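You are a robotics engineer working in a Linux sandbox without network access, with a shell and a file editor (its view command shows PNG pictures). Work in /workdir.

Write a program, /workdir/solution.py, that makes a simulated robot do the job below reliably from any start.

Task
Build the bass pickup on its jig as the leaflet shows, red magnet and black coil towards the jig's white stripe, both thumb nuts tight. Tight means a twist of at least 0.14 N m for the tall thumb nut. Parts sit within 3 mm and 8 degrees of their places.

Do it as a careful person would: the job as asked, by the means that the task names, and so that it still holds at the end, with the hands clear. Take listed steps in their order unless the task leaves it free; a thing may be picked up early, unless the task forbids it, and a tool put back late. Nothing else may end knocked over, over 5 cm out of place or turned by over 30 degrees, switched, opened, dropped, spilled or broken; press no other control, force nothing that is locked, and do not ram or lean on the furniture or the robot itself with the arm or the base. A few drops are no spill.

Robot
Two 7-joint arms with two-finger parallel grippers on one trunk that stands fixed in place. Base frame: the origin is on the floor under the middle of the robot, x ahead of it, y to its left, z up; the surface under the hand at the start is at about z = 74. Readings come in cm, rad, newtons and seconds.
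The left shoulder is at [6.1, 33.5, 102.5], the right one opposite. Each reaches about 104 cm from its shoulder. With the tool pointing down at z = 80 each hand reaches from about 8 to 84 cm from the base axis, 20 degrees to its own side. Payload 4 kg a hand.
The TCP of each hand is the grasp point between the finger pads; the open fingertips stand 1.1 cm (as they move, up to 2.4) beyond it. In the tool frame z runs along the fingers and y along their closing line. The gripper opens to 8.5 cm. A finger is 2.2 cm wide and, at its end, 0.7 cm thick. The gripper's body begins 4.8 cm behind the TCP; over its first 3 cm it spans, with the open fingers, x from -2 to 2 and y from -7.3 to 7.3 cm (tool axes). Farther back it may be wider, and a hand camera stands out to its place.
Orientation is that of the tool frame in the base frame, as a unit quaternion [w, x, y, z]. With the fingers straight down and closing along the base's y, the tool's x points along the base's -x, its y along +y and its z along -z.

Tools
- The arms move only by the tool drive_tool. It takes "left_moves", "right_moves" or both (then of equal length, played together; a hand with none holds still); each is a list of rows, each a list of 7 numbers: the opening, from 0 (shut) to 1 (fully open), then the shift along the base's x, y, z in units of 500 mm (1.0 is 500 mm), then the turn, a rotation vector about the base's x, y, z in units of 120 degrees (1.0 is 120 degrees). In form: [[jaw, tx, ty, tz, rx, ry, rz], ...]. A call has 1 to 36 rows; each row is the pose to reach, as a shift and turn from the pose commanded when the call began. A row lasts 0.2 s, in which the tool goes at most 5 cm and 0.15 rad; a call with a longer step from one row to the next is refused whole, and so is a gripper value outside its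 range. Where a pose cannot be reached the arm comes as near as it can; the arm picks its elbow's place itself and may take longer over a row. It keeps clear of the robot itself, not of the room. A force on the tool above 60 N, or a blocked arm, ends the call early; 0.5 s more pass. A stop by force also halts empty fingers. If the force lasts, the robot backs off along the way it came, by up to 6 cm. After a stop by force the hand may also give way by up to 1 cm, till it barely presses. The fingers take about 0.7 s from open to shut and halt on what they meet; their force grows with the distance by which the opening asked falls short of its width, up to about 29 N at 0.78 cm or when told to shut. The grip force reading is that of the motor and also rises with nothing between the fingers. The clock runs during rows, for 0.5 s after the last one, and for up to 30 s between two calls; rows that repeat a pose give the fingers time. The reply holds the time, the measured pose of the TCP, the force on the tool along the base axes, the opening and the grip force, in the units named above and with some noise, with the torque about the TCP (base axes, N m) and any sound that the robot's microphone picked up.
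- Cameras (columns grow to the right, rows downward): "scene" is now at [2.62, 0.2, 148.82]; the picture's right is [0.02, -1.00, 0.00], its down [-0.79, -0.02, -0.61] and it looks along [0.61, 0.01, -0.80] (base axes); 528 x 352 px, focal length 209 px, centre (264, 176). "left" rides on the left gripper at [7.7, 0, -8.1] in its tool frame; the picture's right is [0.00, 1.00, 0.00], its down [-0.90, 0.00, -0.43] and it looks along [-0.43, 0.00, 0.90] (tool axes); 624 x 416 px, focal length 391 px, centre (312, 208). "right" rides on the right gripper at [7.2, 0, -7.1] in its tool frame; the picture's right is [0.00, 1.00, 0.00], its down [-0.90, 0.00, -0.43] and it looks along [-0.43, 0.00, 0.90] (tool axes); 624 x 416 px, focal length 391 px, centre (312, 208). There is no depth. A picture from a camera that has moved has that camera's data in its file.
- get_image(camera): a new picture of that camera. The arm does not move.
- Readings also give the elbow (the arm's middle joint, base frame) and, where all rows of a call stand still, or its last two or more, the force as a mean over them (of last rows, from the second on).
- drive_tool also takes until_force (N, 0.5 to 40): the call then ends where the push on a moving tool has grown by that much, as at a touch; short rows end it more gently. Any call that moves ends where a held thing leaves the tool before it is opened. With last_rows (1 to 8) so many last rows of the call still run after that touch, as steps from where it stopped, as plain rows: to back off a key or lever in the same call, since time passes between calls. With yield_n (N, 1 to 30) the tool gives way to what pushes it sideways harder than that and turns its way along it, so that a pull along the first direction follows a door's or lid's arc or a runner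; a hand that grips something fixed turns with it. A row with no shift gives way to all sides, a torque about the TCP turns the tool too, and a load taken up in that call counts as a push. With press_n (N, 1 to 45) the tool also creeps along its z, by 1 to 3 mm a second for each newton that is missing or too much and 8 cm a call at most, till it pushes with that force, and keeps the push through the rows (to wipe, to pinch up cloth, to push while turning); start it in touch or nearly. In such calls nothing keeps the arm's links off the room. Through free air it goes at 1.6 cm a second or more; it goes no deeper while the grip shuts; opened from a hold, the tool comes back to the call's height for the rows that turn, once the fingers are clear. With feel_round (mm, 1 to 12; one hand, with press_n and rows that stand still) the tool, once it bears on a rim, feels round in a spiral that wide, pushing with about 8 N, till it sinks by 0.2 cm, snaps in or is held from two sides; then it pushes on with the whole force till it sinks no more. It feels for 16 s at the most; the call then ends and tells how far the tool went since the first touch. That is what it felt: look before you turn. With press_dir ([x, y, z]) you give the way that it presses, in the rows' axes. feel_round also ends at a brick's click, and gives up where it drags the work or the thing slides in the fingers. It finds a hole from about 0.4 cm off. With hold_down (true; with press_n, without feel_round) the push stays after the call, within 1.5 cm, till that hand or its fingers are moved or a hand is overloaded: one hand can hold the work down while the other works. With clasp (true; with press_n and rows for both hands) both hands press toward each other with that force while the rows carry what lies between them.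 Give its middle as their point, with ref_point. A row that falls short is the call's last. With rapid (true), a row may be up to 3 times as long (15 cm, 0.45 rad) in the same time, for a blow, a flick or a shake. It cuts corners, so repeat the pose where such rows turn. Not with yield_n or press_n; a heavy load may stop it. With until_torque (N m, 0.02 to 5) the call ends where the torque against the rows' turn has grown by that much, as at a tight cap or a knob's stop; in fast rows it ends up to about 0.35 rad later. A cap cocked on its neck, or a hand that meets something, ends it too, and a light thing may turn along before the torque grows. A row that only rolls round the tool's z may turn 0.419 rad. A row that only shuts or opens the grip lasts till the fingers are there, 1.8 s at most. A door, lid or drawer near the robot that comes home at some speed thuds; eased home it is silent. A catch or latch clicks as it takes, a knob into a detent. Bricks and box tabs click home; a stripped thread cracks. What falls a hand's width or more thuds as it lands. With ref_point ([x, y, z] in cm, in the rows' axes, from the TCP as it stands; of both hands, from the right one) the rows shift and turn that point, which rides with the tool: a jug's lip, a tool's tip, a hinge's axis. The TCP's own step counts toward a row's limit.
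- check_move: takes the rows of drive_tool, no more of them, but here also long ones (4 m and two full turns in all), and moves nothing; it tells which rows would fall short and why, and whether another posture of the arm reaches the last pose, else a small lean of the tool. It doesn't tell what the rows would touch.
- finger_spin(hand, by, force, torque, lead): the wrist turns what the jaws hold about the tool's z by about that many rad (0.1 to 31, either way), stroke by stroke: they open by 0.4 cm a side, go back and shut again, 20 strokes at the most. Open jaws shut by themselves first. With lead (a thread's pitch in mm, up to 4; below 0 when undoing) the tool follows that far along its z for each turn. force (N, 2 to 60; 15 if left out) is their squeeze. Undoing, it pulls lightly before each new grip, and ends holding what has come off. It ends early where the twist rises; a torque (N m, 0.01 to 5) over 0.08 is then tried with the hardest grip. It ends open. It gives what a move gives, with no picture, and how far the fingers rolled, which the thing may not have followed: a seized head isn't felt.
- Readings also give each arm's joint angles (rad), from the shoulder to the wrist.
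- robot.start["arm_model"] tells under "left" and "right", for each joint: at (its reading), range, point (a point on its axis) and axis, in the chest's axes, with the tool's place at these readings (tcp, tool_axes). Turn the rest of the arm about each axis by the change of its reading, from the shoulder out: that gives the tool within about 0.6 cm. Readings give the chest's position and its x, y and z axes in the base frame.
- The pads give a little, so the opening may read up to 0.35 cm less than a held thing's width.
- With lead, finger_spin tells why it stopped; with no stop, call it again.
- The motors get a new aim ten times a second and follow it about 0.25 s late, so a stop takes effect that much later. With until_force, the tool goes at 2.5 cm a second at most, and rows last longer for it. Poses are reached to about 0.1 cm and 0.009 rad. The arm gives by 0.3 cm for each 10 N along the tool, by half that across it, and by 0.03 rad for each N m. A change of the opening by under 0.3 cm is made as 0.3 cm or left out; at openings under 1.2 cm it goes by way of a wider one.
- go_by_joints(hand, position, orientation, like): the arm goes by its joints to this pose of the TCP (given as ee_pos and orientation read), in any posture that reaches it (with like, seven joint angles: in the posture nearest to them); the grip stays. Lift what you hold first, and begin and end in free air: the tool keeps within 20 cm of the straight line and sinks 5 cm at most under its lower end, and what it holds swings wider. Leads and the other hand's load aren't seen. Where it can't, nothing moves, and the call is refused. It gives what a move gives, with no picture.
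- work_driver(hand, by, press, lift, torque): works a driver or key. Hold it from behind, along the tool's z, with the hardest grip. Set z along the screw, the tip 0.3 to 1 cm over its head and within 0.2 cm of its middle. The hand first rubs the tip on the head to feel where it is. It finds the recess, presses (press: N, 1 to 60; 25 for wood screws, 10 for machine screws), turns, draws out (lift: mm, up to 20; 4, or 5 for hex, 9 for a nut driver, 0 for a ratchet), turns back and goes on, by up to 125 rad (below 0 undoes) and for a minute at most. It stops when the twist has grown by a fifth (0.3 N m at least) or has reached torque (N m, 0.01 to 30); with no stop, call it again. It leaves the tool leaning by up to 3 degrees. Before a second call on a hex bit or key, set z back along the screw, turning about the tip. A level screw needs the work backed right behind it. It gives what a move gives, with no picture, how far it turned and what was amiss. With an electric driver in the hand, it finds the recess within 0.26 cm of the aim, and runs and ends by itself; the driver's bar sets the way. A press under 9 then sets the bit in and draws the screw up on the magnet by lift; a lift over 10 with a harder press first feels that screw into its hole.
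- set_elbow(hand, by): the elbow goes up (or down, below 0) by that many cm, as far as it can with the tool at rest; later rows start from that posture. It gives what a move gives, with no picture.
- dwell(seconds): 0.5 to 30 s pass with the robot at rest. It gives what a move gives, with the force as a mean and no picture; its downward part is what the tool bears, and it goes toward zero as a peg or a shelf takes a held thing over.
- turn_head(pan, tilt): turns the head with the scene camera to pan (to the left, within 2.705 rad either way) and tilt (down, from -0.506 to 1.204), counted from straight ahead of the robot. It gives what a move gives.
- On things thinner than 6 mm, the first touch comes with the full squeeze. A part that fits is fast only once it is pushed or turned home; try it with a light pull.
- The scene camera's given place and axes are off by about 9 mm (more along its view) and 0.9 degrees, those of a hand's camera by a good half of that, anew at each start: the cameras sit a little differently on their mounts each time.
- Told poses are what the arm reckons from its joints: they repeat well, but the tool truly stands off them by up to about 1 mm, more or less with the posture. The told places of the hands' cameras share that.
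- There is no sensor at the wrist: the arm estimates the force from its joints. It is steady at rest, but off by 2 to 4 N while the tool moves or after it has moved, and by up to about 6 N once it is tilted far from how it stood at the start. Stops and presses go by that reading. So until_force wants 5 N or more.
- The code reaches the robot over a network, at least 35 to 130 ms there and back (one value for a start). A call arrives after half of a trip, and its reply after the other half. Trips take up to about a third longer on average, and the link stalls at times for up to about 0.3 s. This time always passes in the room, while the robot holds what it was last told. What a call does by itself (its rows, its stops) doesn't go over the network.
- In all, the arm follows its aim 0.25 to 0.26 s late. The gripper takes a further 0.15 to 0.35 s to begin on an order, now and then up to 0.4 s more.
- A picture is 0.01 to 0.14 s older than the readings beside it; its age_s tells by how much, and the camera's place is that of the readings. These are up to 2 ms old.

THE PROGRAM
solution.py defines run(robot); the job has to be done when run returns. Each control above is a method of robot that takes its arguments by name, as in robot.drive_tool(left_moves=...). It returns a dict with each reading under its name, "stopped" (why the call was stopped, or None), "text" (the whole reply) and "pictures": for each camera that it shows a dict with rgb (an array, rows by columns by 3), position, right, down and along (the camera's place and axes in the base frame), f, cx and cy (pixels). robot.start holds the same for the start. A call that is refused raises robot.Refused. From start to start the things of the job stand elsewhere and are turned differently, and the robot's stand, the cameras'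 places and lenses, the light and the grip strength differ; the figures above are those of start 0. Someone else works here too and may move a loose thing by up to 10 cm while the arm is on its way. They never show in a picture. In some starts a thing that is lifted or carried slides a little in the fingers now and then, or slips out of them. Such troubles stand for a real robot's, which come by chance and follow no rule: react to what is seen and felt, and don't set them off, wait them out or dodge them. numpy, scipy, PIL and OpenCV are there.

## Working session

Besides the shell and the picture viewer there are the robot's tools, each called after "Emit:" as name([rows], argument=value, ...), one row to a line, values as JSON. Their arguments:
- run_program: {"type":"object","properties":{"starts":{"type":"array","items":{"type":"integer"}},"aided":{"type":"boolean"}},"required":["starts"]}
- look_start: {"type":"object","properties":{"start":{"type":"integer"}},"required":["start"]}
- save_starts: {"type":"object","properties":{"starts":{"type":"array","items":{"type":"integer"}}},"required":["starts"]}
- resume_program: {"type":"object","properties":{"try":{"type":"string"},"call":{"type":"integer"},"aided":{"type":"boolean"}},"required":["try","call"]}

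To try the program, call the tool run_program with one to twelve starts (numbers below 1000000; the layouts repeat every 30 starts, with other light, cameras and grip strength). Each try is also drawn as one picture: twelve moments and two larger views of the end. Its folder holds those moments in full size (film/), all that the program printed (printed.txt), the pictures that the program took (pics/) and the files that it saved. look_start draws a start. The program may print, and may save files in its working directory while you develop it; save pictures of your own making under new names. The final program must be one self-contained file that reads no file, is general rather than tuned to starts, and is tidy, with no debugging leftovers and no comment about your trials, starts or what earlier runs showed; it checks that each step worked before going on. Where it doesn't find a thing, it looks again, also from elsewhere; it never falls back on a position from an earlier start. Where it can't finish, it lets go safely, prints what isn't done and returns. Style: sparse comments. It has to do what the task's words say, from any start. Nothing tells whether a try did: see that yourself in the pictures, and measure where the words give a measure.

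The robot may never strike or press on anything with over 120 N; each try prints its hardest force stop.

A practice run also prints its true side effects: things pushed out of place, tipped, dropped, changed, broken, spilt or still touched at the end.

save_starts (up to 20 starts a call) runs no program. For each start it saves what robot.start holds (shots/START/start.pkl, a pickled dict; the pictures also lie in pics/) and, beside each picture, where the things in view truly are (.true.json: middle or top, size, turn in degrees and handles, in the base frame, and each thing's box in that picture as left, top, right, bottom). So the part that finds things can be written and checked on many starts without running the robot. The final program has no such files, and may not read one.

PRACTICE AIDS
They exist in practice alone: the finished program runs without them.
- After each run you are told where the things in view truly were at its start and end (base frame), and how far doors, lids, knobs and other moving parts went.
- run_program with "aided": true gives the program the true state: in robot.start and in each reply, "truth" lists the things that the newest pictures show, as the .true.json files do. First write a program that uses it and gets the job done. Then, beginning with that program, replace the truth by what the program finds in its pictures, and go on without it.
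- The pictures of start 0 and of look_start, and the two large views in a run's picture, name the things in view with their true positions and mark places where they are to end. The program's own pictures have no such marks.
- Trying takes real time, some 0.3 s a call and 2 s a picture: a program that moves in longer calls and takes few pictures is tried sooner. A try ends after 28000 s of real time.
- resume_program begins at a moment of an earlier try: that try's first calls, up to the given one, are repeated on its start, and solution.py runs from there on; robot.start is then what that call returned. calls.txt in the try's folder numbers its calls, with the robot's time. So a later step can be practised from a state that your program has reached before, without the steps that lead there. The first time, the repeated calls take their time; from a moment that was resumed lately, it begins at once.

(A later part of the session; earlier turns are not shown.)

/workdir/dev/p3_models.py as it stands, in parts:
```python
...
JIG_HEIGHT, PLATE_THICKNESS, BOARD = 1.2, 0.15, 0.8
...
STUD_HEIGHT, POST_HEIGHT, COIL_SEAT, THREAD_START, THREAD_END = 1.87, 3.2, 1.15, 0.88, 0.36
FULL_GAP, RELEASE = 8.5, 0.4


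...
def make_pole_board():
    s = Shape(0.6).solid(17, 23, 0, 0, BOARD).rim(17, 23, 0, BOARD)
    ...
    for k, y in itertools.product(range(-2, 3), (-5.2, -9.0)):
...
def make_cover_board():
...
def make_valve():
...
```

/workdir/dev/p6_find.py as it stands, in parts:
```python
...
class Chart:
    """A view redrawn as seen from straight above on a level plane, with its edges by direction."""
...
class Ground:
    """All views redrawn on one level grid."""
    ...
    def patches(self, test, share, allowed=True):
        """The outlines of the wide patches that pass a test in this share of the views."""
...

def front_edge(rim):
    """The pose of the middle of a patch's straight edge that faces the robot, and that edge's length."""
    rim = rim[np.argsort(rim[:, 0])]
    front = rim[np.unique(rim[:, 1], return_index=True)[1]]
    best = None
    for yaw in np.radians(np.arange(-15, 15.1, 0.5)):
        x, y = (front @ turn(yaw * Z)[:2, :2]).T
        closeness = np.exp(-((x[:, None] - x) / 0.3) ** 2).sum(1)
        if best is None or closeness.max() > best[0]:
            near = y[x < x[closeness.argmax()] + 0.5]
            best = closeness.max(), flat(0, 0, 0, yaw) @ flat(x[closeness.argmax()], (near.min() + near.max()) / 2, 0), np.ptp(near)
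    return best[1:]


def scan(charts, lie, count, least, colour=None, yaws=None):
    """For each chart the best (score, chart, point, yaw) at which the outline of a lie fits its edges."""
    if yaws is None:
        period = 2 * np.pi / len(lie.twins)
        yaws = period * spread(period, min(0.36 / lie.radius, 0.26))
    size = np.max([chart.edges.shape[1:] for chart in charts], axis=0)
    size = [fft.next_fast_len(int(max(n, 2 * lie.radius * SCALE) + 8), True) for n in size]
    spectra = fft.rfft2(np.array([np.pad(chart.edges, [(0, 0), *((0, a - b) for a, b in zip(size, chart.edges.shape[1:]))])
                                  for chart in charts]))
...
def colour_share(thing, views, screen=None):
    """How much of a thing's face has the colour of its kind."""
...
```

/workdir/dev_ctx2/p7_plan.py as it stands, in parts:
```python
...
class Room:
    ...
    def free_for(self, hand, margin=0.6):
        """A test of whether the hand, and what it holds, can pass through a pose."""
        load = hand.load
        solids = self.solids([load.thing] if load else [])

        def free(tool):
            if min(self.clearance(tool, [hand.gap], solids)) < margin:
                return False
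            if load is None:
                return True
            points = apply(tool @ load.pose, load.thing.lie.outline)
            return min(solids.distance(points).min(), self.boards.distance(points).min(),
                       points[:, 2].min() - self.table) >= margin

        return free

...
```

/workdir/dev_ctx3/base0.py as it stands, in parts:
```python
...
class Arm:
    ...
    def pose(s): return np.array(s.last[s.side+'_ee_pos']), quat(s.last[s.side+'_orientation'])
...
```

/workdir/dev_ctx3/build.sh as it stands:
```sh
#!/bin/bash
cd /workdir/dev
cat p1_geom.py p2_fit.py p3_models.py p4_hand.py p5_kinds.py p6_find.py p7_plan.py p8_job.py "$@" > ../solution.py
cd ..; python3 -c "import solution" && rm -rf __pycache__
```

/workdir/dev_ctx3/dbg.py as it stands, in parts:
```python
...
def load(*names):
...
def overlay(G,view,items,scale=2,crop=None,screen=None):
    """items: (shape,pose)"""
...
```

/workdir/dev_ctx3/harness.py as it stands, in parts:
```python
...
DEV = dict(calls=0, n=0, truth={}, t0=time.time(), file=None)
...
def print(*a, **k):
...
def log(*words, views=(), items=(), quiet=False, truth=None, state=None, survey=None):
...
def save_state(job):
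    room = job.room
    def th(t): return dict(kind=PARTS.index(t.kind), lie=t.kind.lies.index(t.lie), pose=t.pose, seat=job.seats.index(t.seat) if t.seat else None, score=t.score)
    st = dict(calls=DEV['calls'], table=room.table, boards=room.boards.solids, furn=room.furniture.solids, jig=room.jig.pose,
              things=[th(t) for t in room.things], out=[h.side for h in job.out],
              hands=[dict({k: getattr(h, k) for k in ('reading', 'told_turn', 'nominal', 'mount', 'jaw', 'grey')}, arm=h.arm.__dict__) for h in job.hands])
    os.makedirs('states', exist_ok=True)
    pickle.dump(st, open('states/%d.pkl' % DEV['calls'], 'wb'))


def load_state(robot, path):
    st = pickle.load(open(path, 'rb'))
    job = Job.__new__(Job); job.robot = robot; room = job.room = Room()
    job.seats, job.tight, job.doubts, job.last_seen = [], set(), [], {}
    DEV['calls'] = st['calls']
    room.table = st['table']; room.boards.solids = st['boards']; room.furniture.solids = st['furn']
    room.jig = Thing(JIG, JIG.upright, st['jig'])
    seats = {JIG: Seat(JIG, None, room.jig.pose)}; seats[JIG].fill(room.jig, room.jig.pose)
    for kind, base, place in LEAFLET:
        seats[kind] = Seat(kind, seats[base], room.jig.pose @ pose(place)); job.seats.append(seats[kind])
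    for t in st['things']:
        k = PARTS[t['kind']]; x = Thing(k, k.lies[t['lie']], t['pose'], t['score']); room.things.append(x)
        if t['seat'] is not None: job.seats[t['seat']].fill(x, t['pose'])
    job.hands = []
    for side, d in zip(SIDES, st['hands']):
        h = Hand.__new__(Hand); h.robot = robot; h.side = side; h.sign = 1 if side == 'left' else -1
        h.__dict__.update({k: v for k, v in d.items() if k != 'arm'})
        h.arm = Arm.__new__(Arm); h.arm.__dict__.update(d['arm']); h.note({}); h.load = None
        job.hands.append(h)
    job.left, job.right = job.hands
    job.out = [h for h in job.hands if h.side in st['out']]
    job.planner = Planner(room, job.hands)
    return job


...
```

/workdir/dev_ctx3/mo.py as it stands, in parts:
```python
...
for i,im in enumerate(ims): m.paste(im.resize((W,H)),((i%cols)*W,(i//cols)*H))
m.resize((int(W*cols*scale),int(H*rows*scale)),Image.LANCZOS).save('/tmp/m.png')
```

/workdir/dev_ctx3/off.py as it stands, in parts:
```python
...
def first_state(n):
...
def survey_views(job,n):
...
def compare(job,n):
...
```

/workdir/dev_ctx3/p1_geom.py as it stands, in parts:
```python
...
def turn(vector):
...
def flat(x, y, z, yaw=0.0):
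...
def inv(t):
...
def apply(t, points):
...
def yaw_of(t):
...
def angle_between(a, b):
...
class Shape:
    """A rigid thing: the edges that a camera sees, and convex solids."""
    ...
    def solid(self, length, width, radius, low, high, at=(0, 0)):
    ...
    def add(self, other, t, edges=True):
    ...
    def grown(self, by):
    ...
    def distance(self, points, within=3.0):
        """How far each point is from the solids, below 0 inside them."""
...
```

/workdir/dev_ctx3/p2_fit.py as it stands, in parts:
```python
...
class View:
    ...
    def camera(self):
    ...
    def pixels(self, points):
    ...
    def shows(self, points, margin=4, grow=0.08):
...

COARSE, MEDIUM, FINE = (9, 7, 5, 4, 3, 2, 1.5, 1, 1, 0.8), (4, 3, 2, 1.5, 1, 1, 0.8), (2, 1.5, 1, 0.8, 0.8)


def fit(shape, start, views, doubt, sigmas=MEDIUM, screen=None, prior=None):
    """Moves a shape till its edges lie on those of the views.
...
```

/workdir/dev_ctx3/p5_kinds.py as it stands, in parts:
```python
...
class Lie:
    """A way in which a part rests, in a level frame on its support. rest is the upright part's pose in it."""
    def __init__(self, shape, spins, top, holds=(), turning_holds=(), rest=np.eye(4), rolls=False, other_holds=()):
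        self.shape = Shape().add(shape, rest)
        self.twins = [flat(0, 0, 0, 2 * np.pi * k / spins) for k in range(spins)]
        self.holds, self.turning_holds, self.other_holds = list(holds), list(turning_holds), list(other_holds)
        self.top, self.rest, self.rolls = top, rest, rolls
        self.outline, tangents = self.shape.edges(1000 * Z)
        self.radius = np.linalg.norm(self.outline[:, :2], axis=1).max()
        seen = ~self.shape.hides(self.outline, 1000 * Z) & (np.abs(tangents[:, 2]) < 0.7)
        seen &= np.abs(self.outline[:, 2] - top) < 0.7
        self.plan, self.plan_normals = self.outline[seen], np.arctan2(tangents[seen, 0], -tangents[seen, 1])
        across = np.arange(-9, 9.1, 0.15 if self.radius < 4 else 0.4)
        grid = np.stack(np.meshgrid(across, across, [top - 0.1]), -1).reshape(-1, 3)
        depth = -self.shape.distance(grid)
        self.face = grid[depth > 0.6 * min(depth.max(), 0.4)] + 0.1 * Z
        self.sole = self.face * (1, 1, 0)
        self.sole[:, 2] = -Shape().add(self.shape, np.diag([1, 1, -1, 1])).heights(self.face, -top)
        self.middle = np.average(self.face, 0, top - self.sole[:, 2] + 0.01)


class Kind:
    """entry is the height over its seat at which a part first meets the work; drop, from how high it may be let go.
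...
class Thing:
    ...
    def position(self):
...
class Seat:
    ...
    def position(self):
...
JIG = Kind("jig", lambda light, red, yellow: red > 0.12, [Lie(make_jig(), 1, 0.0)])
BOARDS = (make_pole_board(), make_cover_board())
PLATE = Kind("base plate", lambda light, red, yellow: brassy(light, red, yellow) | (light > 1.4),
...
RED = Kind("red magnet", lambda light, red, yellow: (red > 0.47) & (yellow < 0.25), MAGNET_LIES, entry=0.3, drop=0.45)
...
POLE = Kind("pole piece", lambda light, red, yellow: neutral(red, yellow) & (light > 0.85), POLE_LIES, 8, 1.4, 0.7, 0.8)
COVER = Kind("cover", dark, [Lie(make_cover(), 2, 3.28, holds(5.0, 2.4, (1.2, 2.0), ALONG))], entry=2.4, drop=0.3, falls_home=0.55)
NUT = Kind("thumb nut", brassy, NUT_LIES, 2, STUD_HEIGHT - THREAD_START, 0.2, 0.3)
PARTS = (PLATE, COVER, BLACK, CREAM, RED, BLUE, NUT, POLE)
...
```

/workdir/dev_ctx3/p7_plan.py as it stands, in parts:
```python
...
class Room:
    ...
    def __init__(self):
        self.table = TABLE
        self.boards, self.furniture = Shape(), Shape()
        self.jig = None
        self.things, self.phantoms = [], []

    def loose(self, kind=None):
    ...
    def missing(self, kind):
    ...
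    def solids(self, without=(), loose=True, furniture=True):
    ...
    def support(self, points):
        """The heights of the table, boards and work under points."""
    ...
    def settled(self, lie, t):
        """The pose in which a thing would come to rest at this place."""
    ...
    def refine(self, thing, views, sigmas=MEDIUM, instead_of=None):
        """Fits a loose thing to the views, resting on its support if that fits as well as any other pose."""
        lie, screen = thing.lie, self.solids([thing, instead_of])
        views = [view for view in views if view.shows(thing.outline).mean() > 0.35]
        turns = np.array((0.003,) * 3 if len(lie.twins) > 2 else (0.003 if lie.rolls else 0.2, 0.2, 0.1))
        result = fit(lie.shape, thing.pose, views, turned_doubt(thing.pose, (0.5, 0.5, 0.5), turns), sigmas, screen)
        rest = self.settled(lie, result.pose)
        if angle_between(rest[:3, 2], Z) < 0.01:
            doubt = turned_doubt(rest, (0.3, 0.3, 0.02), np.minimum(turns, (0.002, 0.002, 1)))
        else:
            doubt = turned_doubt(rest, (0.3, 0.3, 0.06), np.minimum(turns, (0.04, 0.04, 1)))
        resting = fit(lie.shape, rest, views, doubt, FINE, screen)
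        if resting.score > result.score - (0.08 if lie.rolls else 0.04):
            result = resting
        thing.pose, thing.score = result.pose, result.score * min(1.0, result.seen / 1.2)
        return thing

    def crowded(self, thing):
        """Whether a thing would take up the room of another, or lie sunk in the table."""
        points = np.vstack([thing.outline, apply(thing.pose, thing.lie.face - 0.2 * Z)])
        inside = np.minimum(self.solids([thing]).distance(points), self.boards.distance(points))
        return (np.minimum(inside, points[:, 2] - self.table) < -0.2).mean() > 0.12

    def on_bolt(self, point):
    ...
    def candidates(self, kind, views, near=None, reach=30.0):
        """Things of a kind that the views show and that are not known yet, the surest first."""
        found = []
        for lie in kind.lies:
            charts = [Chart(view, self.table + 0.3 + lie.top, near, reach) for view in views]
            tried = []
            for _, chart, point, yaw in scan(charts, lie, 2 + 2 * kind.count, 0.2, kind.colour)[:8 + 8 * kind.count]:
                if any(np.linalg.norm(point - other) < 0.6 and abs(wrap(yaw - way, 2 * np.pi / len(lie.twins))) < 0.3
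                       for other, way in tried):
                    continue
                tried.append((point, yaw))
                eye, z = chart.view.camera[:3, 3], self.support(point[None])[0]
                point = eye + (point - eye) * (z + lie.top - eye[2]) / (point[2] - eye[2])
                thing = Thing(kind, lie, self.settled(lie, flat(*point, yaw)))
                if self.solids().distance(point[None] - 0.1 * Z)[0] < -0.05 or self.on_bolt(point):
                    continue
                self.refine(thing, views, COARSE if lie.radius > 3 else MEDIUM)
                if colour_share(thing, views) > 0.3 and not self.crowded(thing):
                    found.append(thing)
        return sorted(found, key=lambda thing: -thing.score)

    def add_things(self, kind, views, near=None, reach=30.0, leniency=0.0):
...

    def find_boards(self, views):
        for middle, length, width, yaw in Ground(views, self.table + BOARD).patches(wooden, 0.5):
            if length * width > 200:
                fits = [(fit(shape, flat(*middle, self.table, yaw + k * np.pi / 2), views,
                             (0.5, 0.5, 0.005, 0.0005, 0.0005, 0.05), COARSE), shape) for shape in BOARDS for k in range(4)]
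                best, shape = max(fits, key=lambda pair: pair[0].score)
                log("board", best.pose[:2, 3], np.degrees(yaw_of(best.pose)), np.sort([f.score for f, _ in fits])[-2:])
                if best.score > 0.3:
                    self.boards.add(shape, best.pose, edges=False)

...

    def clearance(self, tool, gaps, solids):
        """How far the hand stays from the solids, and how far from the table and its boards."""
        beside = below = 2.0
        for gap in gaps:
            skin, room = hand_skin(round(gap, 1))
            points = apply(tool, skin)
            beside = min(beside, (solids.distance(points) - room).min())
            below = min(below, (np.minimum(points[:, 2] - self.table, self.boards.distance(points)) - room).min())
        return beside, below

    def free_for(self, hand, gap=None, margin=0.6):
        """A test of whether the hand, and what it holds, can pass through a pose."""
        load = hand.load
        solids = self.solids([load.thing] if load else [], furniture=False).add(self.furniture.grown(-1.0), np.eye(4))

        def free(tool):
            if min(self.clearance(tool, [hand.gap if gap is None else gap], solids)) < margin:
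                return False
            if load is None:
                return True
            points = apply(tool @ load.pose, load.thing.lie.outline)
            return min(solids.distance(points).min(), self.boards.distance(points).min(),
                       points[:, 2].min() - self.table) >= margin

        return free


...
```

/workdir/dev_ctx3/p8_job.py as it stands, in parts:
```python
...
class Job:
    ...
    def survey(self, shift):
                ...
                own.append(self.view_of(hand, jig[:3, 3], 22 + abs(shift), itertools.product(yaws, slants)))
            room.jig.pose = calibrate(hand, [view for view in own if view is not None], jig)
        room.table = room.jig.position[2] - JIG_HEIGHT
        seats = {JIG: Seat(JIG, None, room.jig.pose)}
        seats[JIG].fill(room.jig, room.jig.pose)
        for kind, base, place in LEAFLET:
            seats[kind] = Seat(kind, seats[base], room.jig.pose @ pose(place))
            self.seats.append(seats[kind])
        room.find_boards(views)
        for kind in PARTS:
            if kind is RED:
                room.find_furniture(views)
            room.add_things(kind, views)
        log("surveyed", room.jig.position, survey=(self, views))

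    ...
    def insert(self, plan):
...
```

```bash
cd /workdir/dev; cat > /tmp/sub.py <<'E'
def sub(path, old, new, count=1):
    path='/workdir/dev/'+path
    s=open(path).read()
    assert old in s, (path, old)
    open(path,'w').write(s.replace(old,new,count))
def between(path, first, last, new):
    """replace from the start of `first` up to (not including) `last`"""
    path='/workdir/dev/'+path
    s=open(path).read()
    a=s.index(first); b=s.index(last,a) if last else len(s)
    open(path,'w').write(s[:a]+new+s[b:])
E
python3 - <<'E'
import sys; sys.path.insert(0,'/tmp')
from sub import *
between('p6_find.py','def front_edge','def scan(','''def front_edge(rim):
    """The pose of the middle of a leaflet's foot, and its length, from the outline of its patch."""
    rim = rim[np.argsort(rim[:, 0])]
    front = rim[np.unique(rim[:, 1], return_index=True)[1]]
    lines = []
    for yaw in np.radians(np.arange(-15, 15.1, 0.5)):
        x = front @ (np.cos(yaw), np.sin(yaw))
        closeness = np.exp(-((x[:, None] - x) / 0.3) ** 2).sum(1)
        lines.append((closeness.max(), yaw, x[closeness.argmax()]))
    _, yaw, depth = max(lines)
    x, y = (front @ turn(yaw * Z)[:2, :2]).T
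    along = y[x < depth + 0.5]
    if np.ptp(along) < LEAFLET_WIDTH - 1:
        along = y[x < depth + 2.5]
    return flat(0, 0, 0, yaw) @ flat(depth, (along.min() + along.max()) / 2, 0), np.ptp(along)


''')
sub('p3_models.py','FULL_GAP, RELEASE = 8.5, 0.4','FULL_GAP, RELEASE = 8.5, 0.4\nLEAFLET_WIDTH, LEAFLET_LEAN = 42.0, 0.45')

between('p7_plan.py','    def find_boards','    def clearance','''    def set_boards(self, trays):
        self.trays, self.boards = trays, Shape()
        for tray in trays:
            self.boards.add(tray.lie.shape, tray.pose, edges=False)

    def find_boards(self, views):
        trays = []
        for rim in Ground(views, self.table + BOARD).patches(wooden, 0.5):
            middle, size, degrees = cv2.minAreaRect(rim)
            if np.prod(size) > 200:
                best, lie = max(((fit(lie.shape, flat(*middle, self.table, np.radians(degrees + way)), views, LEVEL, COARSE), lie)
                                 for lie in TRAY.lies for way in range(0, 360, 90)), key=lambda pair: pair[0].score)
                log("board", best.pose[:2, 3], np.degrees(yaw_of(best.pose)), best.score)
                if best.score > 0.3:
                    trays.append(Thing(TRAY, lie, best.pose))
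        self.set_boards(trays)

    def follow_boards(self, views):
        """Finds a board again that has been moved, and takes what lay on it along."""
        screen = self.solids()
        for tray in self.trays:
            stayed = fit(tray.lie.shape, tray.pose, views, LEVEL, FINE, screen)
            log("board", tray.position, stayed.score, stayed.seen)
            if stayed.seen < 0.4 or stayed.score > 0.42:
                continue
            charts = [Chart(view, self.table + BOARD, tray.position, 26) for view in views]
            fits = [fit(tray.lie.shape, flat(*point[:2], self.table, yaw), views, LEVEL, COARSE)
                    for _, _, point, yaw in scan(charts, tray.lie, 3, 0.08, yaws=yaw_of(tray.pose) + np.arange(-0.3, 0.3, 0.025))
                    if np.linalg.norm(point - tray.position) < 12]
            best = max(fits, key=lambda result: result.score * min(result.seen, 1), default=stayed)
            log("board moved", best.pose[:2, 3], best.score, best.seen)
            if best.score > max(stayed.score + 0.1, 0.36):
                for thing in self.loose():
                    if tray.lie.shape.distance(apply(inv(tray.pose), thing.outline * (1, 1, 0) + (self.table + 0.4) * Z)).max() < 0:
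                        thing.pose = best.pose @ inv(tray.pose) @ thing.pose
                tray.pose = best.pose
        self.set_boards(self.trays)

    def find_furniture(self, views):
        """Finds the leaflets behind the work and the valve beside it, beyond which stands an amplifier."""
        ground, valve, fits = Ground(views, self.table), make_valve(), []
        known = self.solids().add(self.boards, np.eye(4), edges=False).distance(ground.points.reshape(-1, 3) + 0.4 * Z)
        for rim in ground.patches(covered, 0.7, known.reshape(ground.points.shape[:2]) > 1.6):
            middle = cv2.minAreaRect(rim)[0]
            if middle[0] < self.jig.position[0] + 15:
                fits.append(fit(valve, flat(*middle, self.table), views, LEVEL, COARSE))
                continue
            foot, length = front_edge(rim)
            if length > 8:
                card = Shape().solid(14, length, 0, 0, 30, (7, 0))
                self.furniture.add(card, foot @ pose(self.table * Z, turn(LEAFLET_LEAN * Y)), edges=False)
                log("leaflet", foot[:2, 3], np.degrees(yaw_of(foot)), length)
        best = max(fits, key=lambda result: result.score, default=None)
        if best is not None and best.score > 0.42:
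            self.furniture.add(valve.grown(0.15).solid(23, 28, 0, 0, 18.5, (3, 21.5)), flat(*best.pose[:3, 3]), edges=False)
            log("valve", best.pose[:2, 3], best.score)

''')
sub('p7_plan.py','''        self.things, self.phantoms = [], []''','''        self.trays, self.things, self.phantoms = [], [], []''')
sub('p7_plan.py','''        solids = self.solids([load.thing] if load else [], furniture=False).add(self.furniture.grown(-1.0), np.eye(4))''',
'''        solids = self.solids([load.thing] if load else [])''')
sub('p2_fit.py','''FINE = (9, 7, 5, 4, 3, 2, 1.5, 1, 1, 0.8), (4, 3, 2, 1.5, 1, 1, 0.8), (2, 1.5, 1, 0.8, 0.8)
''','''FINE = (9, 7, 5, 4, 3, 2, 1.5, 1, 1, 0.8), (4, 3, 2, 1.5, 1, 1, 0.8), (2, 1.5, 1, 0.8, 0.8)
LEVEL = (0.5, 0.5, 0.005, 0.0005, 0.0005, 0.05)
''')
sub('p5_kinds.py','''BOARDS = (make_pole_board(), make_cover_board())''','''TRAY = Kind("board", wooden, [Lie(make_pole_board(), 1, BOARD), Lie(make_cover_board(), 1, BOARD)], 2)''')

# duplicates
sub('p5_kinds.py','''        self.middle = np.average(''','''        self.core = (self.face + self.sole) / 2
        self.middle = np.average(''')
sub('p7_plan.py','''        inside = np.minimum(self.solids([thing]).distance(points), self.boards.distance(points))
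        return (np.minimum(inside, points[:, 2] - self.table) < -0.2).mean() > 0.12''',
'''        others = self.solids([thing]).add(self.boards, np.eye(4), edges=False)
        sunk = (np.minimum(others.distance(points), points[:, 2] - self.table) < -0.2).mean()
        return sunk > 0.12 or (others.distance(apply(thing.pose, thing.lie.core)) < 0).mean() > 0.4''')
E
python3 - <<'E'
import sys; sys.path.insert(0,'/tmp')
from sub import *
sub('harness.py',"boards=room.boards.solids, furn=room.furniture.solids,","boards=room.boards.solids, trays=[(TRAY.lies.index(t.lie), t.pose) for t in room.trays], furn=room.furniture.solids,")
sub('harness.py',"    room.jig = Thing(JIG, JIG.upright, st['jig'])","    if 'trays' in st: room.set_boards([Thing(TRAY, TRAY.lies[l], p) for l, p in st['trays']])\n    room.jig = Thing(JIG, JIG.upright, st['jig'])")
E
cat >> off.py <<'E'
def resurvey(n):
    job=load_state(None,first_state(n)); room=job.room; views=survey_views(job,n)
    room.things=[]; room.furniture=Shape(); room.set_boards([])
    room.find_all(views)
    return job,views
def save_as(job,path):
    d='/tmp/st%d'%os.getpid(); os.makedirs(d,exist_ok=True); os.chdir(d); save_state(job); os.replace('states/%d.pkl'%DEV['calls'],path); os.chdir('/tmp')
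E
python3 - <<'E'
import sys; sys.path.insert(0,'/tmp')
from sub import *
between('p8_job.py','        room.find_boards(views)','        log("surveyed"','        room.find_all(views)\n')
sub('p7_plan.py','''    def clearance(self''','''    def find_all(self, views):
        self.find_boards(views)
        for kind in PARTS:
            if kind is RED:
                self.find_furniture(views)
            self.add_things(kind, views)

    def clearance(self''')
E
cat > /tmp/h.py <<'E'
import sys; sys.path.insert(0,'/workdir/dev')
from off import *
os.makedirs('/workdir/dev/st',exist_ok=True)
for n in map(int,sys.argv[1:]):
    t0=time.time(); job,views=resurvey(n); save_as(job,'/workdir/dev/st/%d.pkl'%n)
    print(n,'t%.0f'%(time.time()-t0),len(job.room.furniture.solids),'; '.join(compare(job,n)))
E
bash build.sh harness.py; export OMP_NUM_THREADS=1; (timeout 570 python3 /tmp/h.py $(seq 0 14) > /tmp/h1.txt 2>&1 &  timeout 570 python3 /tmp/h.py $(seq 15 29) > /tmp/h2.txt 2>&1; wait); cat /tmp/h1.txt /tmp/h2.txt
```

```text
c57 0 t33 5 
c55 1 t35 5 
c58 2 t32 5 
c55 3 t33 5 
c54 4 t31 5 
c54 5 t30 5 off blue magnet [71.0, 17.1, 74.5] e0.14 t90/0 s0.79
c59 6 t31 5 
c54 7 t31 5 
c56 8 t33 5 
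c55 9 t30 5 off pole piece [62.2, -17.8, 74.8] e0.42 t89/69 s0.40
c58 10 t29 5 
c57 11 t32 5 off red magnet [78.3, -8.5, 74.5] e0.13 t89/0 s0.60; off blue magnet [71.3, -18.7, 74.5] e0.09 t90/0 s0.58
c56 12 t29 5 off red magnet [36.5, -5.5, 74.5] e0.06 t89/0 s0.72; off blue magnet [78.3, 8.0, 74.5] e0.02 t87/0 s0.76
c59 13 t34 5 
c54 14 t32 5 MISS pole piece [44.0, -29.4, 75.2] t0
c55 15 t34 5 MISS thumb nut [60.5, -20.1, 75.6] t98; MISS pole piece [43.2, -34.2, 75.2] t0; FALSE pole piece [ 76.6 -38.   74.2] l1 s0.43
c55 16 t31 5 off red magnet [58.1, 29.6, 74.5] e0.14 t78/90 s0.76; MISS pole piece [54.7, -17.7, 74.5] t90
c54 17 t31 5 
c58 18 t33 5 
c56 19 t33 5 
c56 20 t31 5 
c55 21 t32 5 
c56 22 t31 5 
c54 23 t32 5 
c54 24 t32 5 off pole piece [69.6, -36.0, 74.5] e0.35 t89/90 s0.45
c57 25 t30 5 
c57 26 t31 5 
c55 27 t29 5 MISS pole piece [44.2, -32.4, 75.2] t0
c56 28 t30 5 
c56 29 t31 5 MISS thumb nut [72.1, -40.1, 75.6] t81
```

```bash
cd /workdir/dev; cat > /tmp/i.py <<'E'
import sys; sys.path.insert(0,'/workdir/dev')
from off import *
rows=[]
for n,p,kind in [(14,[44.0, -29.4, 75.2],POLE),(15,[43.2, -34.2, 75.2],POLE),(15,[60.5, -20.1, 75.6],NUT),(29,[72.1, -40.1, 75.6],NUT),(16,[54.7, -17.7, 74.5],POLE),(9,[62.2, -17.8, 74.8],POLE),(15,[76.6,-38,74.5],POLE)]:
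    job=load_state(None,'/workdir/dev/st/%d.pkl'%n); views=survey_views(job,n); p=np.array(p); ims=[]
    for v in views:
        if v.shows(p[None],20)[0]:
            u=v.pixels(p); im=cv2.getRectSubPix(v.rgb,(80,80),tuple(map(float,u))); ims.append(cv2.resize(im,None,fx=2.2,fy=2.2,interpolation=cv2.INTER_CUBIC))
    ims=(ims+[ims[0]*0]*8)[:8]; rows.append(np.hstack(ims))
    c=job.room.candidates(kind,views)
    print(n,p,[(t.position.round(1),kind.lies.index(t.lie),round(t.score,2)) for t in c if np.linalg.norm(t.position-p)<3])
    c=job.room.candidates(kind,views,p,4)
    print('   near',[(t.position.round(1),kind.lies.index(t.lie),round(t.score,2)) for t in c if np.linalg.norm(t.position-p)<3])
cv2.imwrite('/tmp/m.png',np.vstack(rows)[:,:,::-1])
E
timeout 500 python3 /tmp/i.py
```

```text
c54 14 [ 44.  -29.4  75.2] []
c54    near [(array([ 43.5, -29.9,  74. ]), 1, np.float64(0.23)), (array([ 43.8, -29.5,  74. ]), 1, np.float64(0.2)), (array([ 43.3, -30.7,  74. ]), 1, np.float64(0.12)), (array([ 42.7, -29.5,  74. ]), 1, np.float64(0.12)), (array([ 45.3, -30.2,  74. ]), 1, np.float64(0.1)), (array([ 44.7, -28.8,  74. ]), 1, np.float64(0.09))]
c55 15 [ 43.2 -34.2  75.2] [(array([ 43.3, -34.2,  74. ]), 0, np.float64(0.45)), (array([ 43.2, -34.3,  74. ]), 1, np.float64(0.19))]
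c55    near [(array([ 43.3, -34.2,  74. ]), 0, np.float64(0.45)), (array([ 43.2, -34.3,  74. ]), 1, np.float64(0.19)), (array([ 42.6, -34.9,  74. ]), 1, np.float64(0.16)), (array([ 43.2, -34.4,  74. ]), 1, np.float64(0.16)), (array([ 42.9, -33.7,  74. ]), 1, np.float64(0.15)), (array([ 44.1, -34.4,  74. ]), 1, np.float64(0.15)), (array([ 43.9, -34.8,  74. ]), 1, np.float64(0.1)), (array([ 43.1, -32.9,  74. ]), 1, np.float64(0.1)), (array([ 44.3, -34.1,  73.9]), 1, np.float64(0.08)), (array([ 43.1, -35.7,  74. ]), 1, np.float64(0.08)), (array([ 43. , -32.6,  74. ]), 1, np.float64(0.08))]
c55 15 [ 60.5 -20.1  75.6] [(array([ 60. , -21.7,  74. ]), 1, np.float64(0.25)), (array([ 60.5, -21.9,  73.9]), 1, np.float64(0.19)), (array([ 59.4, -20.5,  73.9]), 0, np.float64(0.18)), (array([ 59.7, -20.1,  73.9]), 0, np.float64(0.17))]
c55    near [(array([ 60.5, -19.9,  74.9]), 1, np.float64(0.53)), (array([ 60. , -21.7,  74. ]), 1, np.float64(0.25)), (array([ 60.5, -19.1,  75. ]), 1, np.float64(0.24)), (array([ 59.3, -20.7,  73.6]), 0, np.float64(0.18)), (array([ 59.7, -20.1,  73.9]), 0, np.float64(0.16)), (array([ 59.7, -21.8,  74. ]), 1, np.float64(0.14))]
c56 29 [ 72.1 -40.1  75.6] [(array([ 72.1, -40.3,  74.8]), 1, np.float64(0.36))]
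c56    near [(array([ 72.1, -40.1,  74.8]), 1, np.float64(0.59)), (array([ 72.1, -40.4,  74.7]), 1, np.float64(0.32)), (array([ 73. , -40.1,  74.5]), 1, np.float64(0.28)), (array([ 70.7, -41.2,  74.3]), 1, np.float64(0.17)), (array([ 70.3, -39.2,  74.6]), 1, np.float64(0.15)), (array([ 70.7, -39.3,  74.4]), 1, np.float64(0.14)), (array([ 71.4, -40.5,  74.8]), 0, np.float64(0.13))]
c55 16 [ 54.7 -17.7  74.5] [(array([ 54.9, -17.7,  74. ]), 1, np.float64(0.27))]
c55    near [(array([ 54.4, -17.8,  74. ]), 1, np.float64(0.29)), (array([ 54.9, -17.7,  74. ]), 1, np.float64(0.27)), (array([ 55.5, -17.9,  74. ]), 1, np.float64(0.26)), (array([ 54.3, -17.2,  74. ]), 0, np.float64(0.23)), (array([ 56.5, -18.6,  74. ]), 1, np.float64(0.23)), (array([ 54.3, -18.6,  74. ]), 0, np.float64(0.19)), (array([ 54.6, -16.7,  74.4]), 0, np.float64(0.19)), (array([ 55.4, -18.7,  74. ]), 0, np.float64(0.19)), (array([ 54.8, -18.7,  74.8]), 0, np.float64(0.18)), (array([ 57.1, -17.9,  74. ]), 1, np.float64(0.17)), (array([ 52.8, -18.5,  74. ]), 1, np.float64(0.17)), (array([ 57.4, -17.9,  74. ]), 1, np.float64(0.16)), (array([ 53.9, -17.4,  74. ]), 0, np.float64(0.13)), (array([ 53.2, -17.8,  74. ]), 1, np.float64(0.13)), (array([ 54.2, -16.4,  74. ]), 0, np.float64(0.11)), (array([ 53.8, -16.2,  74. ]), 0, np.float64(0.08))]
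c55 9 [ 62.2 -17.8  74.8] [(array([ 62.4, -15.4,  74.7]), 1, np.float64(0.26)), (array([ 62.5, -16.2,  74.4]), 0, np.float64(0.15))]
c55    near [(array([ 61. , -17.8,  73.9]), 1, np.float64(0.3)), (array([ 63.8, -18.5,  74.4]), 1, np.float64(0.3)), (array([ 63. , -18.5,  74.4]), 1, np.float64(0.28)), (array([ 62.8, -15.5,  74.9]), 1, np.float64(0.26)), (array([ 62. , -18.6,  74. ]), 0, np.float64(0.19)), (array([ 62.5, -18.6,  73.9]), 0, np.float64(0.18)), (array([ 62.5, -16.2,  74.4]), 0, np.float64(0.15)), (array([ 61.1, -17.1,  74. ]), 1, np.float64(0.14)), (array([ 60.2, -16.5,  74.4]), 0, np.float64(0.1))]
c55 15 [ 76.6 -38.   74.5] [(array([ 77.9, -38. ,  74. ]), 1, np.float64(0.04))]
c55    near [(array([ 77. , -38.7,  73.7]), 1, np.float64(0.48)), (array([ 77.7, -38.2,  74. ]), 1, np.float64(0.31)), (array([ 75.5, -39.7,  74.3]), 1, np.float64(0.26)), (array([ 76., -36.,  74.]), 1, np.float64(0.25)), (array([ 75.6, -39.6,  74. ]), 1, np.float64(0.24)), (array([ 76.3, -39.4,  73.9]), 1, np.float64(0.2)), (array([ 78.6, -37.3,  74. ]), 1, np.float64(0.19)), (array([ 78., -38.,  74.]), 1, np.float64(0.18)), (array([ 75.6, -39.1,  74. ]), 0, np.float64(0.16)), (array([ 75.9, -38.6,  73.9]), 0, np.float64(0.12)), (array([ 77.1, -35.8,  73.9]), 0, np.float64(0.09)), (array([ 77.9, -36.1,  73.9]), 0, np.float64(0.08)), (array([ 74.7, -39.9,  74.7]), 0, np.float64(0.08)), (array([ 79.4, -37.5,  74. ]), 0, np.float64(0.07)), (array([ 77.7, -38. ,  74. ]), 1, np.float64(0.03))]
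```

View /tmp/m.png

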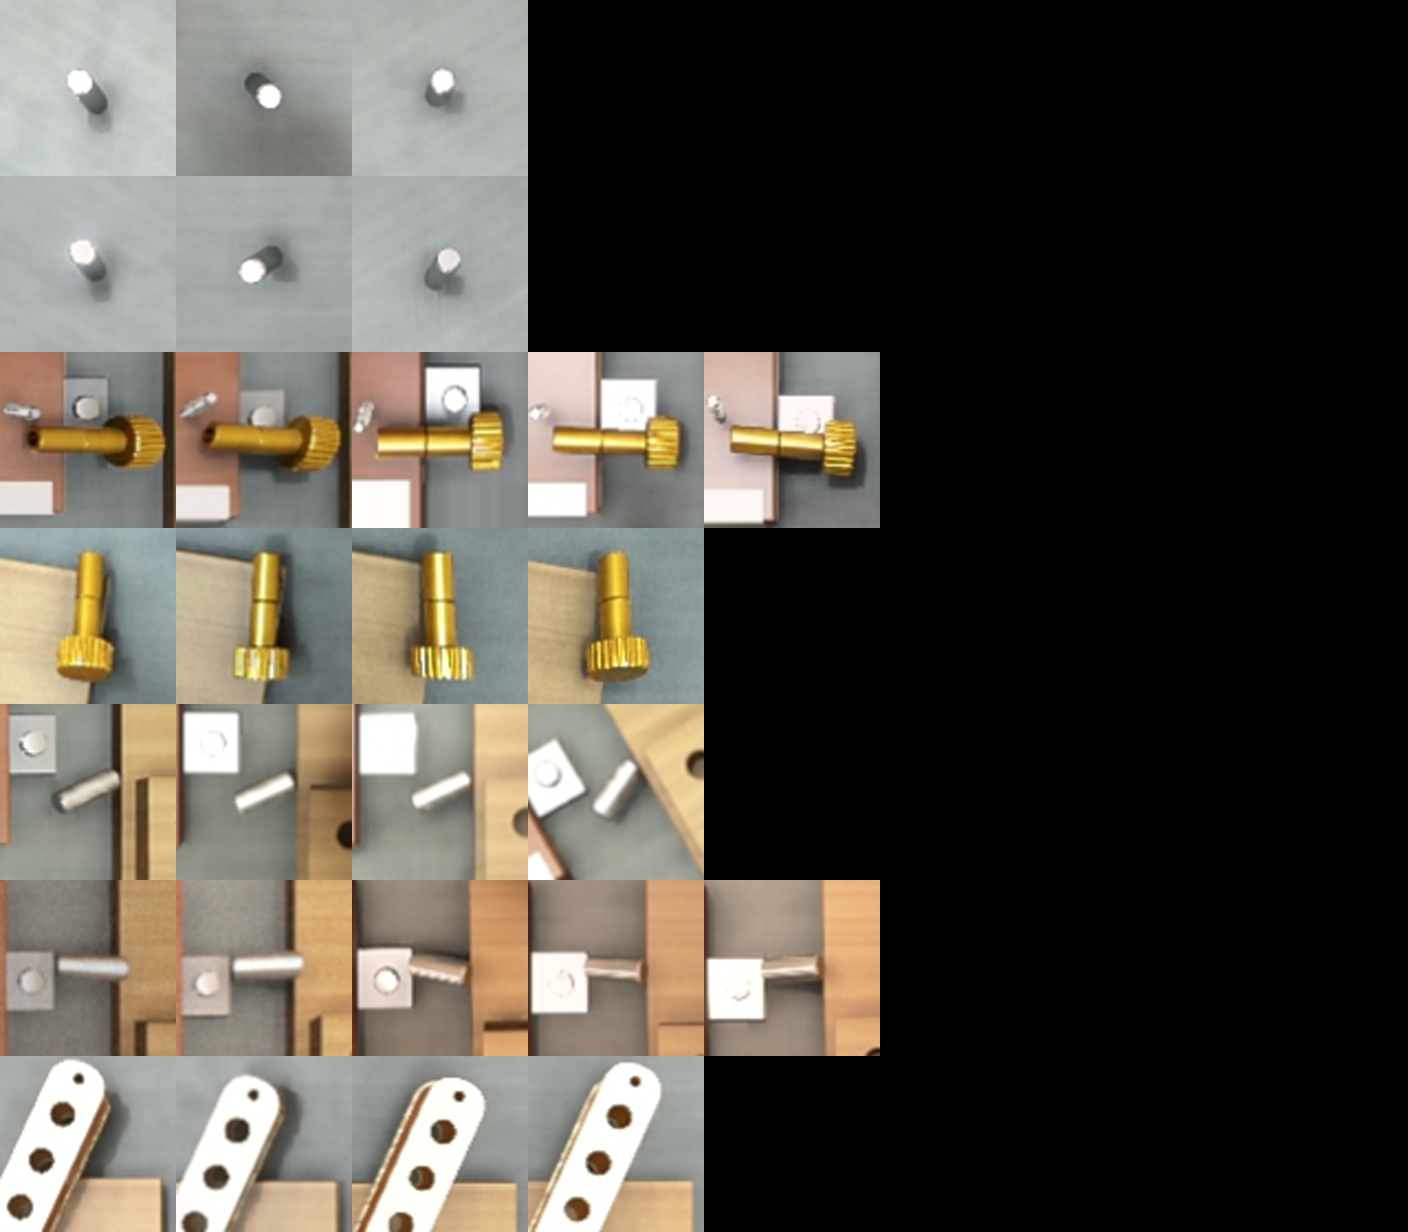

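```bash
cd /workdir/dev; cat > /tmp/j.py <<'E'
import sys; sys.path.insert(0,'/workdir/dev')
from off import *
rows=[]
for n,p,kind,l in [(14,[44.0, -29.4, 74],POLE,0),(15,[43.2, -34.2, 74],POLE,0),(27,[44.2,-32.4,74],POLE,0),(16,[54.7, -17.7, 74],POLE,1),(9,[62.2, -17.8, 74],POLE,1)]:
    job=load_state(None,'/workdir/dev/st/%d.pkl'%n); room=job.room; views=survey_views(job,n); p=np.array(p); lie=kind.lies[l]
    room.things=[t for t in room.things if np.linalg.norm(t.position-p)>1.5]
    charts=[Chart(v,room.table+.3+lie.top,p,4) for v in views]
    ims=[]
    for s,c,pt,yaw in scan(charts,lie,2,.1,kind.colour)[:5]:
        eye, z = c.view.camera[:3, 3], room.support(pt[None])[0]
        point = eye + (pt - eye) * (z + lie.top - eye[2]) / (pt[2] - eye[2])
        th=Thing(kind,lie,room.settled(lie,flat(*point,yaw))); room.refine(th,views)
        print(n,'%.2f'%s,point,np.degrees(yaw).round(),'->',th.position,'%.2f'%th.score,colour_share(th,views),room.crowded(th))
        if not ims:
          for v in views:
            if v.shows(p[None],20)[0]:
                u=v.pixels(p+.8*Z); im=cv2.getRectSubPix(overlay(v,[(lie.shape,th.pose)],5),(250,250),tuple(map(float,u*5+2))); ims.append(im)
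    ims=(ims+[np.zeros((250,250,3),np.uint8)]*8)[:5]; rows.append(np.hstack(ims))
cv2.imwrite('/tmp/m.png',np.vstack(rows)[:,:,::-1])
E
timeout 500 python3 /tmp/j.py
```

```text
c54 14 0.91 [ 43.93 -29.33  76.38] 8.0 -> [ 43.91 -29.39  73.74] 0.63 1.0 True
c54 14 0.80 [ 44.05 -29.32  76.38] 8.0 -> [ 43.91 -29.39  73.74] 0.63 1.0 True
c54 14 0.79 [ 43.91 -29.55  76.38] 8.0 -> [ 43.91 -29.39  73.74] 0.63 1.0 True
c54 14 0.15 [ 45.23 -27.88  76.38] 8.0 -> [ 45.03 -28.59  73.98] 0.04 0.8571428571428571 False
c54 14 0.13 [ 42.76 -31.14  76.38] 8.0 -> [ 43.   -30.92  73.98] 0.08 0.41269841269841273 False
c55 15 0.91 [ 43.13 -34.1   76.35] 8.0 -> [ 43.26 -34.19  73.96] 0.45 0.9841269841269842 False
c55 15 0.86 [ 42.97 -34.17  76.35] 8.0 -> [ 43.26 -34.19  73.96] 0.45 0.9841269841269842 False
c55 15 0.81 [ 43.39 -34.24  76.35] 8.0 -> [ 43.26 -34.19  73.96] 0.45 0.9841269841269842 False
c55 15 0.14 [ 42.09 -34.38  76.35] 8.0 -> [ 42.28 -34.37  73.95] 0.17 0.8888888888888888 False
c55 15 0.12 [ 44.28 -36.12  76.35] 8.0 -> [ 44.44 -35.82  73.95] 0.03 1.0 False
c55 27 0.87 [ 44.28 -32.36  76.38] 8.0 -> [ 44.33 -32.36  73.71] 0.51 1.0 True
c55 27 0.87 [ 44.41 -32.43  76.38] 8.0 -> [ 44.34 -32.36  73.71] 0.51 1.0 True
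c55 27 0.83 [ 44.26 -32.21  76.38] 8.0 -> [ 44.33 -32.35  73.71] 0.51 1.0 True
c55 27 0.18 [ 44.7  -34.31  76.38] 8.0 -> [ 44.36 -33.71  73.98] 0.09 0.6507936507936508 False
c55 27 0.18 [ 45.44 -34.16  76.38] 8.0 -> [ 45.28 -33.72  73.98] 0.04 0.9682539682539683 False
c55 16 0.48 [ 56.72 -15.15  74.97] 8.0 -> [ 56.54 -15.07  73.62] 0.54 0.9871794871794872 False
c55 16 0.47 [ 56.22 -15.01  74.97] 172.0 -> [ 56.75 -14.24  74.59] 0.27 0.3076923076923077 True
c55 16 0.46 [ 56.54 -15.15  74.97] 8.0 -> [ 56.56 -15.04  73.62] 0.53 0.9935897435897436 False
c55 16 0.45 [ 54.74 -17.72  74.57] 127.0 -> [ 54.88 -17.67  73.95] 0.27 0.9506706528765353 False
c55 16 0.43 [ 54.76 -17.66  74.57] 112.0 -> [ 54.88 -17.68  73.95] 0.27 0.955936220642103 False
c55 9 0.50 [ 62.19 -17.76  74.56] 82.0 -> [ 62.22 -17.8   73.96] 0.34 0.7846153846153846 False
c55 9 0.48 [ 61.64 -16.25  74.96] 8.0 -> [ 61.56 -16.14  73.65] 0.54 1.0 True
c55 9 0.47 [ 60.74 -15.53  74.96] 97.0 -> [ 60.93 -15.37  73.75] 0.41 0.8967611336032388 True
c55 9 0.45 [ 61.96 -14.96  74.96] 8.0 -> [ 61.45 -14.25  74.18] 0.27 0.17521367521367517 True
c55 9 0.43 [ 62.3  -17.76  74.56] 97.0 -> [ 62.29 -17.8   73.95] 0.35 0.635897435897436 False
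```

View /tmp/m.png

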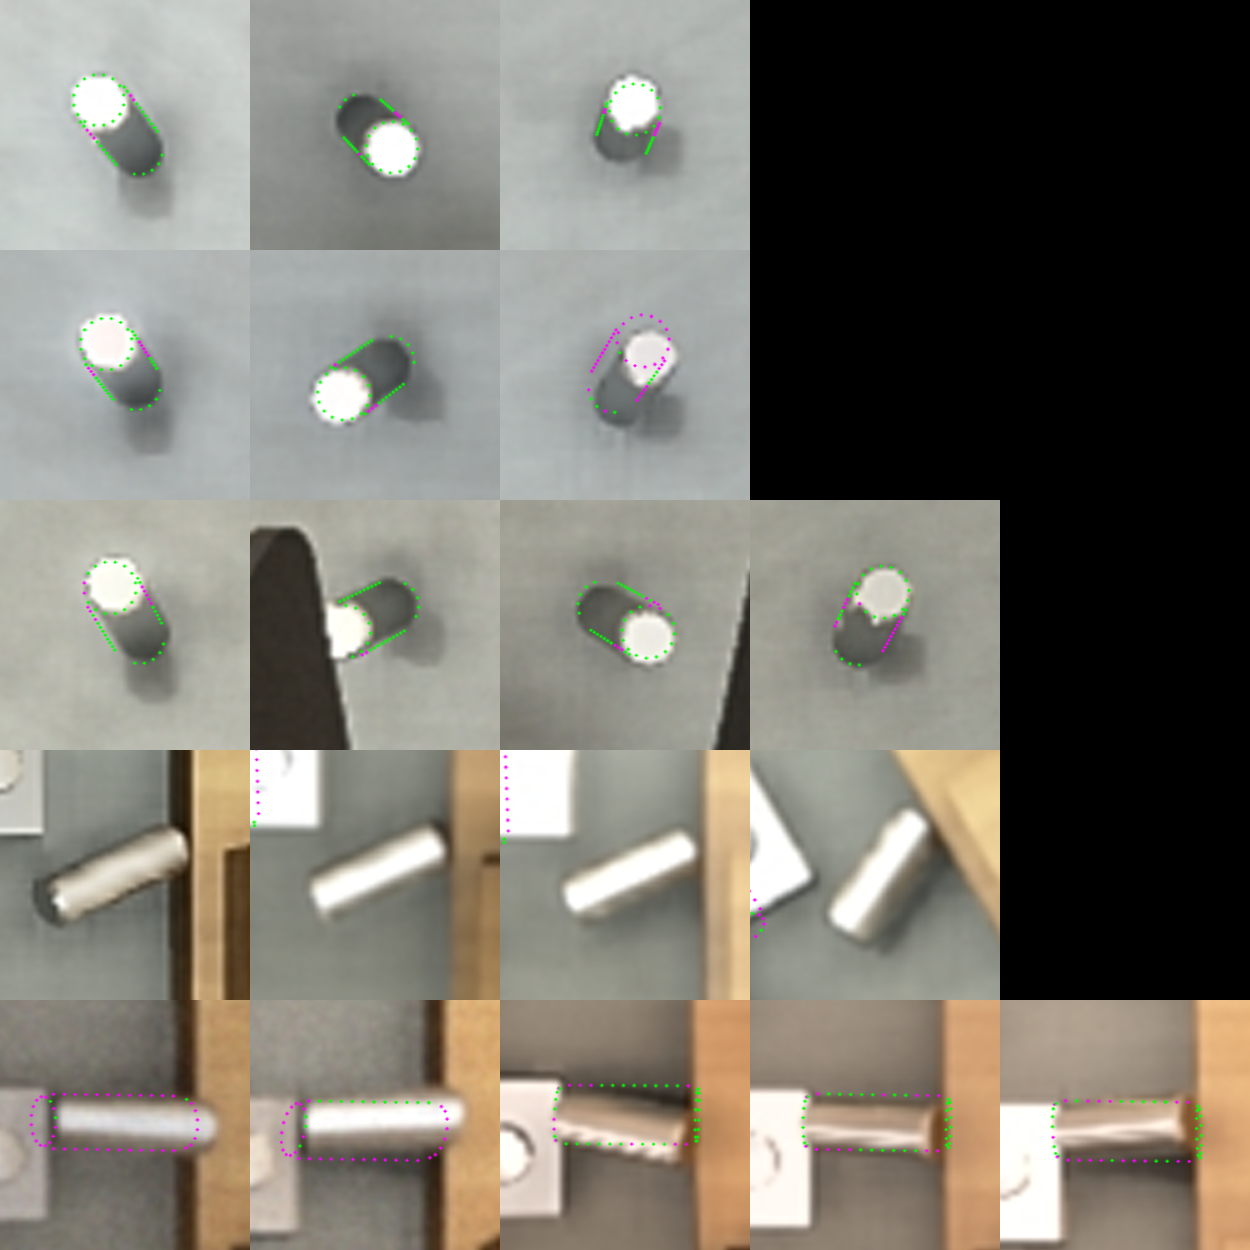

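```bash
cd /workdir/dev; python3 - <<'E'
import sys; sys.path.insert(0,'/tmp')
from sub import *
sub('p7_plan.py','''        if resting.score > result.score - (0.08 if lie.rolls else 0.04):
            result = resting''','''        sunk = apply(result.pose, lie.middle)[2] < apply(rest, lie.middle)[2] and thing.kind is not COVER
        if resting.score > result.score - (0.08 if lie.rolls else 0.04) or sunk and angle_between(rest[:3, 2], Z) < 0.01:
            result = resting''')
between('p7_plan.py','''                if colour_share(thing, views) > 0.3''','    def set_boards','''                if colour_share(thing, views) > 0.3 and not self.crowded(thing) and not self.on_bolt(thing.position):
                    found.append(thing)
        return sorted(found, key=lambda thing: -thing.score)

    def accept(self, found, leniency):
        for thing in found:
            refuted = sum(other.kind is thing.kind and np.linalg.norm(other.position - thing.position) < 1.0 for other in self.phantoms)
            least = (0.36 if thing.lie.rolls else 0.44) - leniency + 0.12 * refuted
            log("candidate", thing.kind.name, thing.kind.lies.index(thing.lie), thing.score, least, thing.position, quiet=thing.score < least - 0.1 or not self.missing(thing.kind) or self.crowded(thing))
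            if self.missing(thing.kind) and thing.score > least and not self.crowded(thing):
                self.things.append(thing)

    def add_things(self, kind, views, near=None, reach=30.0, leniency=0.0):
        """Notes the missing things of a kind that the views show, with a second try at the doubtful ones."""
        if not views or not self.missing(kind):
            return
        found = self.candidates(kind, views, near, reach)
        self.accept(found, 0.0)
        closer, tried = [], []
        for guess in found:
            if self.missing(kind) and len(tried) < 4 and guess.score > 0.2 and guess not in self.things and not self.crowded(guess) \\
                    and all(np.linalg.norm(guess.position - place) > 2.5 for place in tried):
                tried.append(guess.position)
                closer += self.candidates(kind, views, guess.position, kind.lies[-1].radius + 2.5)
        self.accept(sorted(found + closer, key=lambda thing: -thing.score), leniency)

''')
sub('p7_plan.py','''            self.add_things(kind, views)

''','''            self.add_things(kind, views, leniency=0.1)

''')
sub('p7_plan.py','''        for lie in kind.lies:
            charts''','''        for lie in kind.lies[:1 + kind.lies[-1].rolls]:
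            charts''')
E
bash build.sh harness.py; export OMP_NUM_THREADS=1; (timeout 570 python3 /tmp/h.py 5 9 11 12 14 15 16 6 8 > /tmp/h1.txt 2>&1 &  timeout 570 python3 /tmp/h.py 21 23 24 27 28 29 1 2 > /tmp/h2.txt 2>&1; wait); cat /tmp/h1.txt /tmp/h2.txt
```

```text
c54 5 t27 5 
c55 9 t26 5 off pole piece [62.2, -17.8, 74.8] e0.42 t89/69 s0.40
c57 11 t28 5 
c56 12 t26 5 
c54 14 t29 5 
c55 15 t33 5 
c55 16 t37 5 off red magnet [58.1, 29.6, 74.5] e0.06 t0/90 s0.64; MISS pole piece [54.7, -17.7, 74.5] t90; FALSE pole piece [ 74.5 -25.8  73.9] l0 s0.69
c59 6 t26 5 
c56 8 t27 5 
c55 21 t28 5 
c54 23 t29 5 
c54 24 t29 5 off pole piece [69.6, -36.0, 74.5] e0.35 t89/90 s0.45
c55 27 t38 5 MISS pole piece [44.2, -32.4, 75.2] t0; FALSE pole piece [ 68.2 -51.1  74. ] l0 s0.63
c56 28 t27 5 
c56 29 t33 5 
c55 1 t28 5 off red magnet [63.6, 22.2, 74.5] e0.08 t0/90 s0.65
c58 2 t27 5 
```

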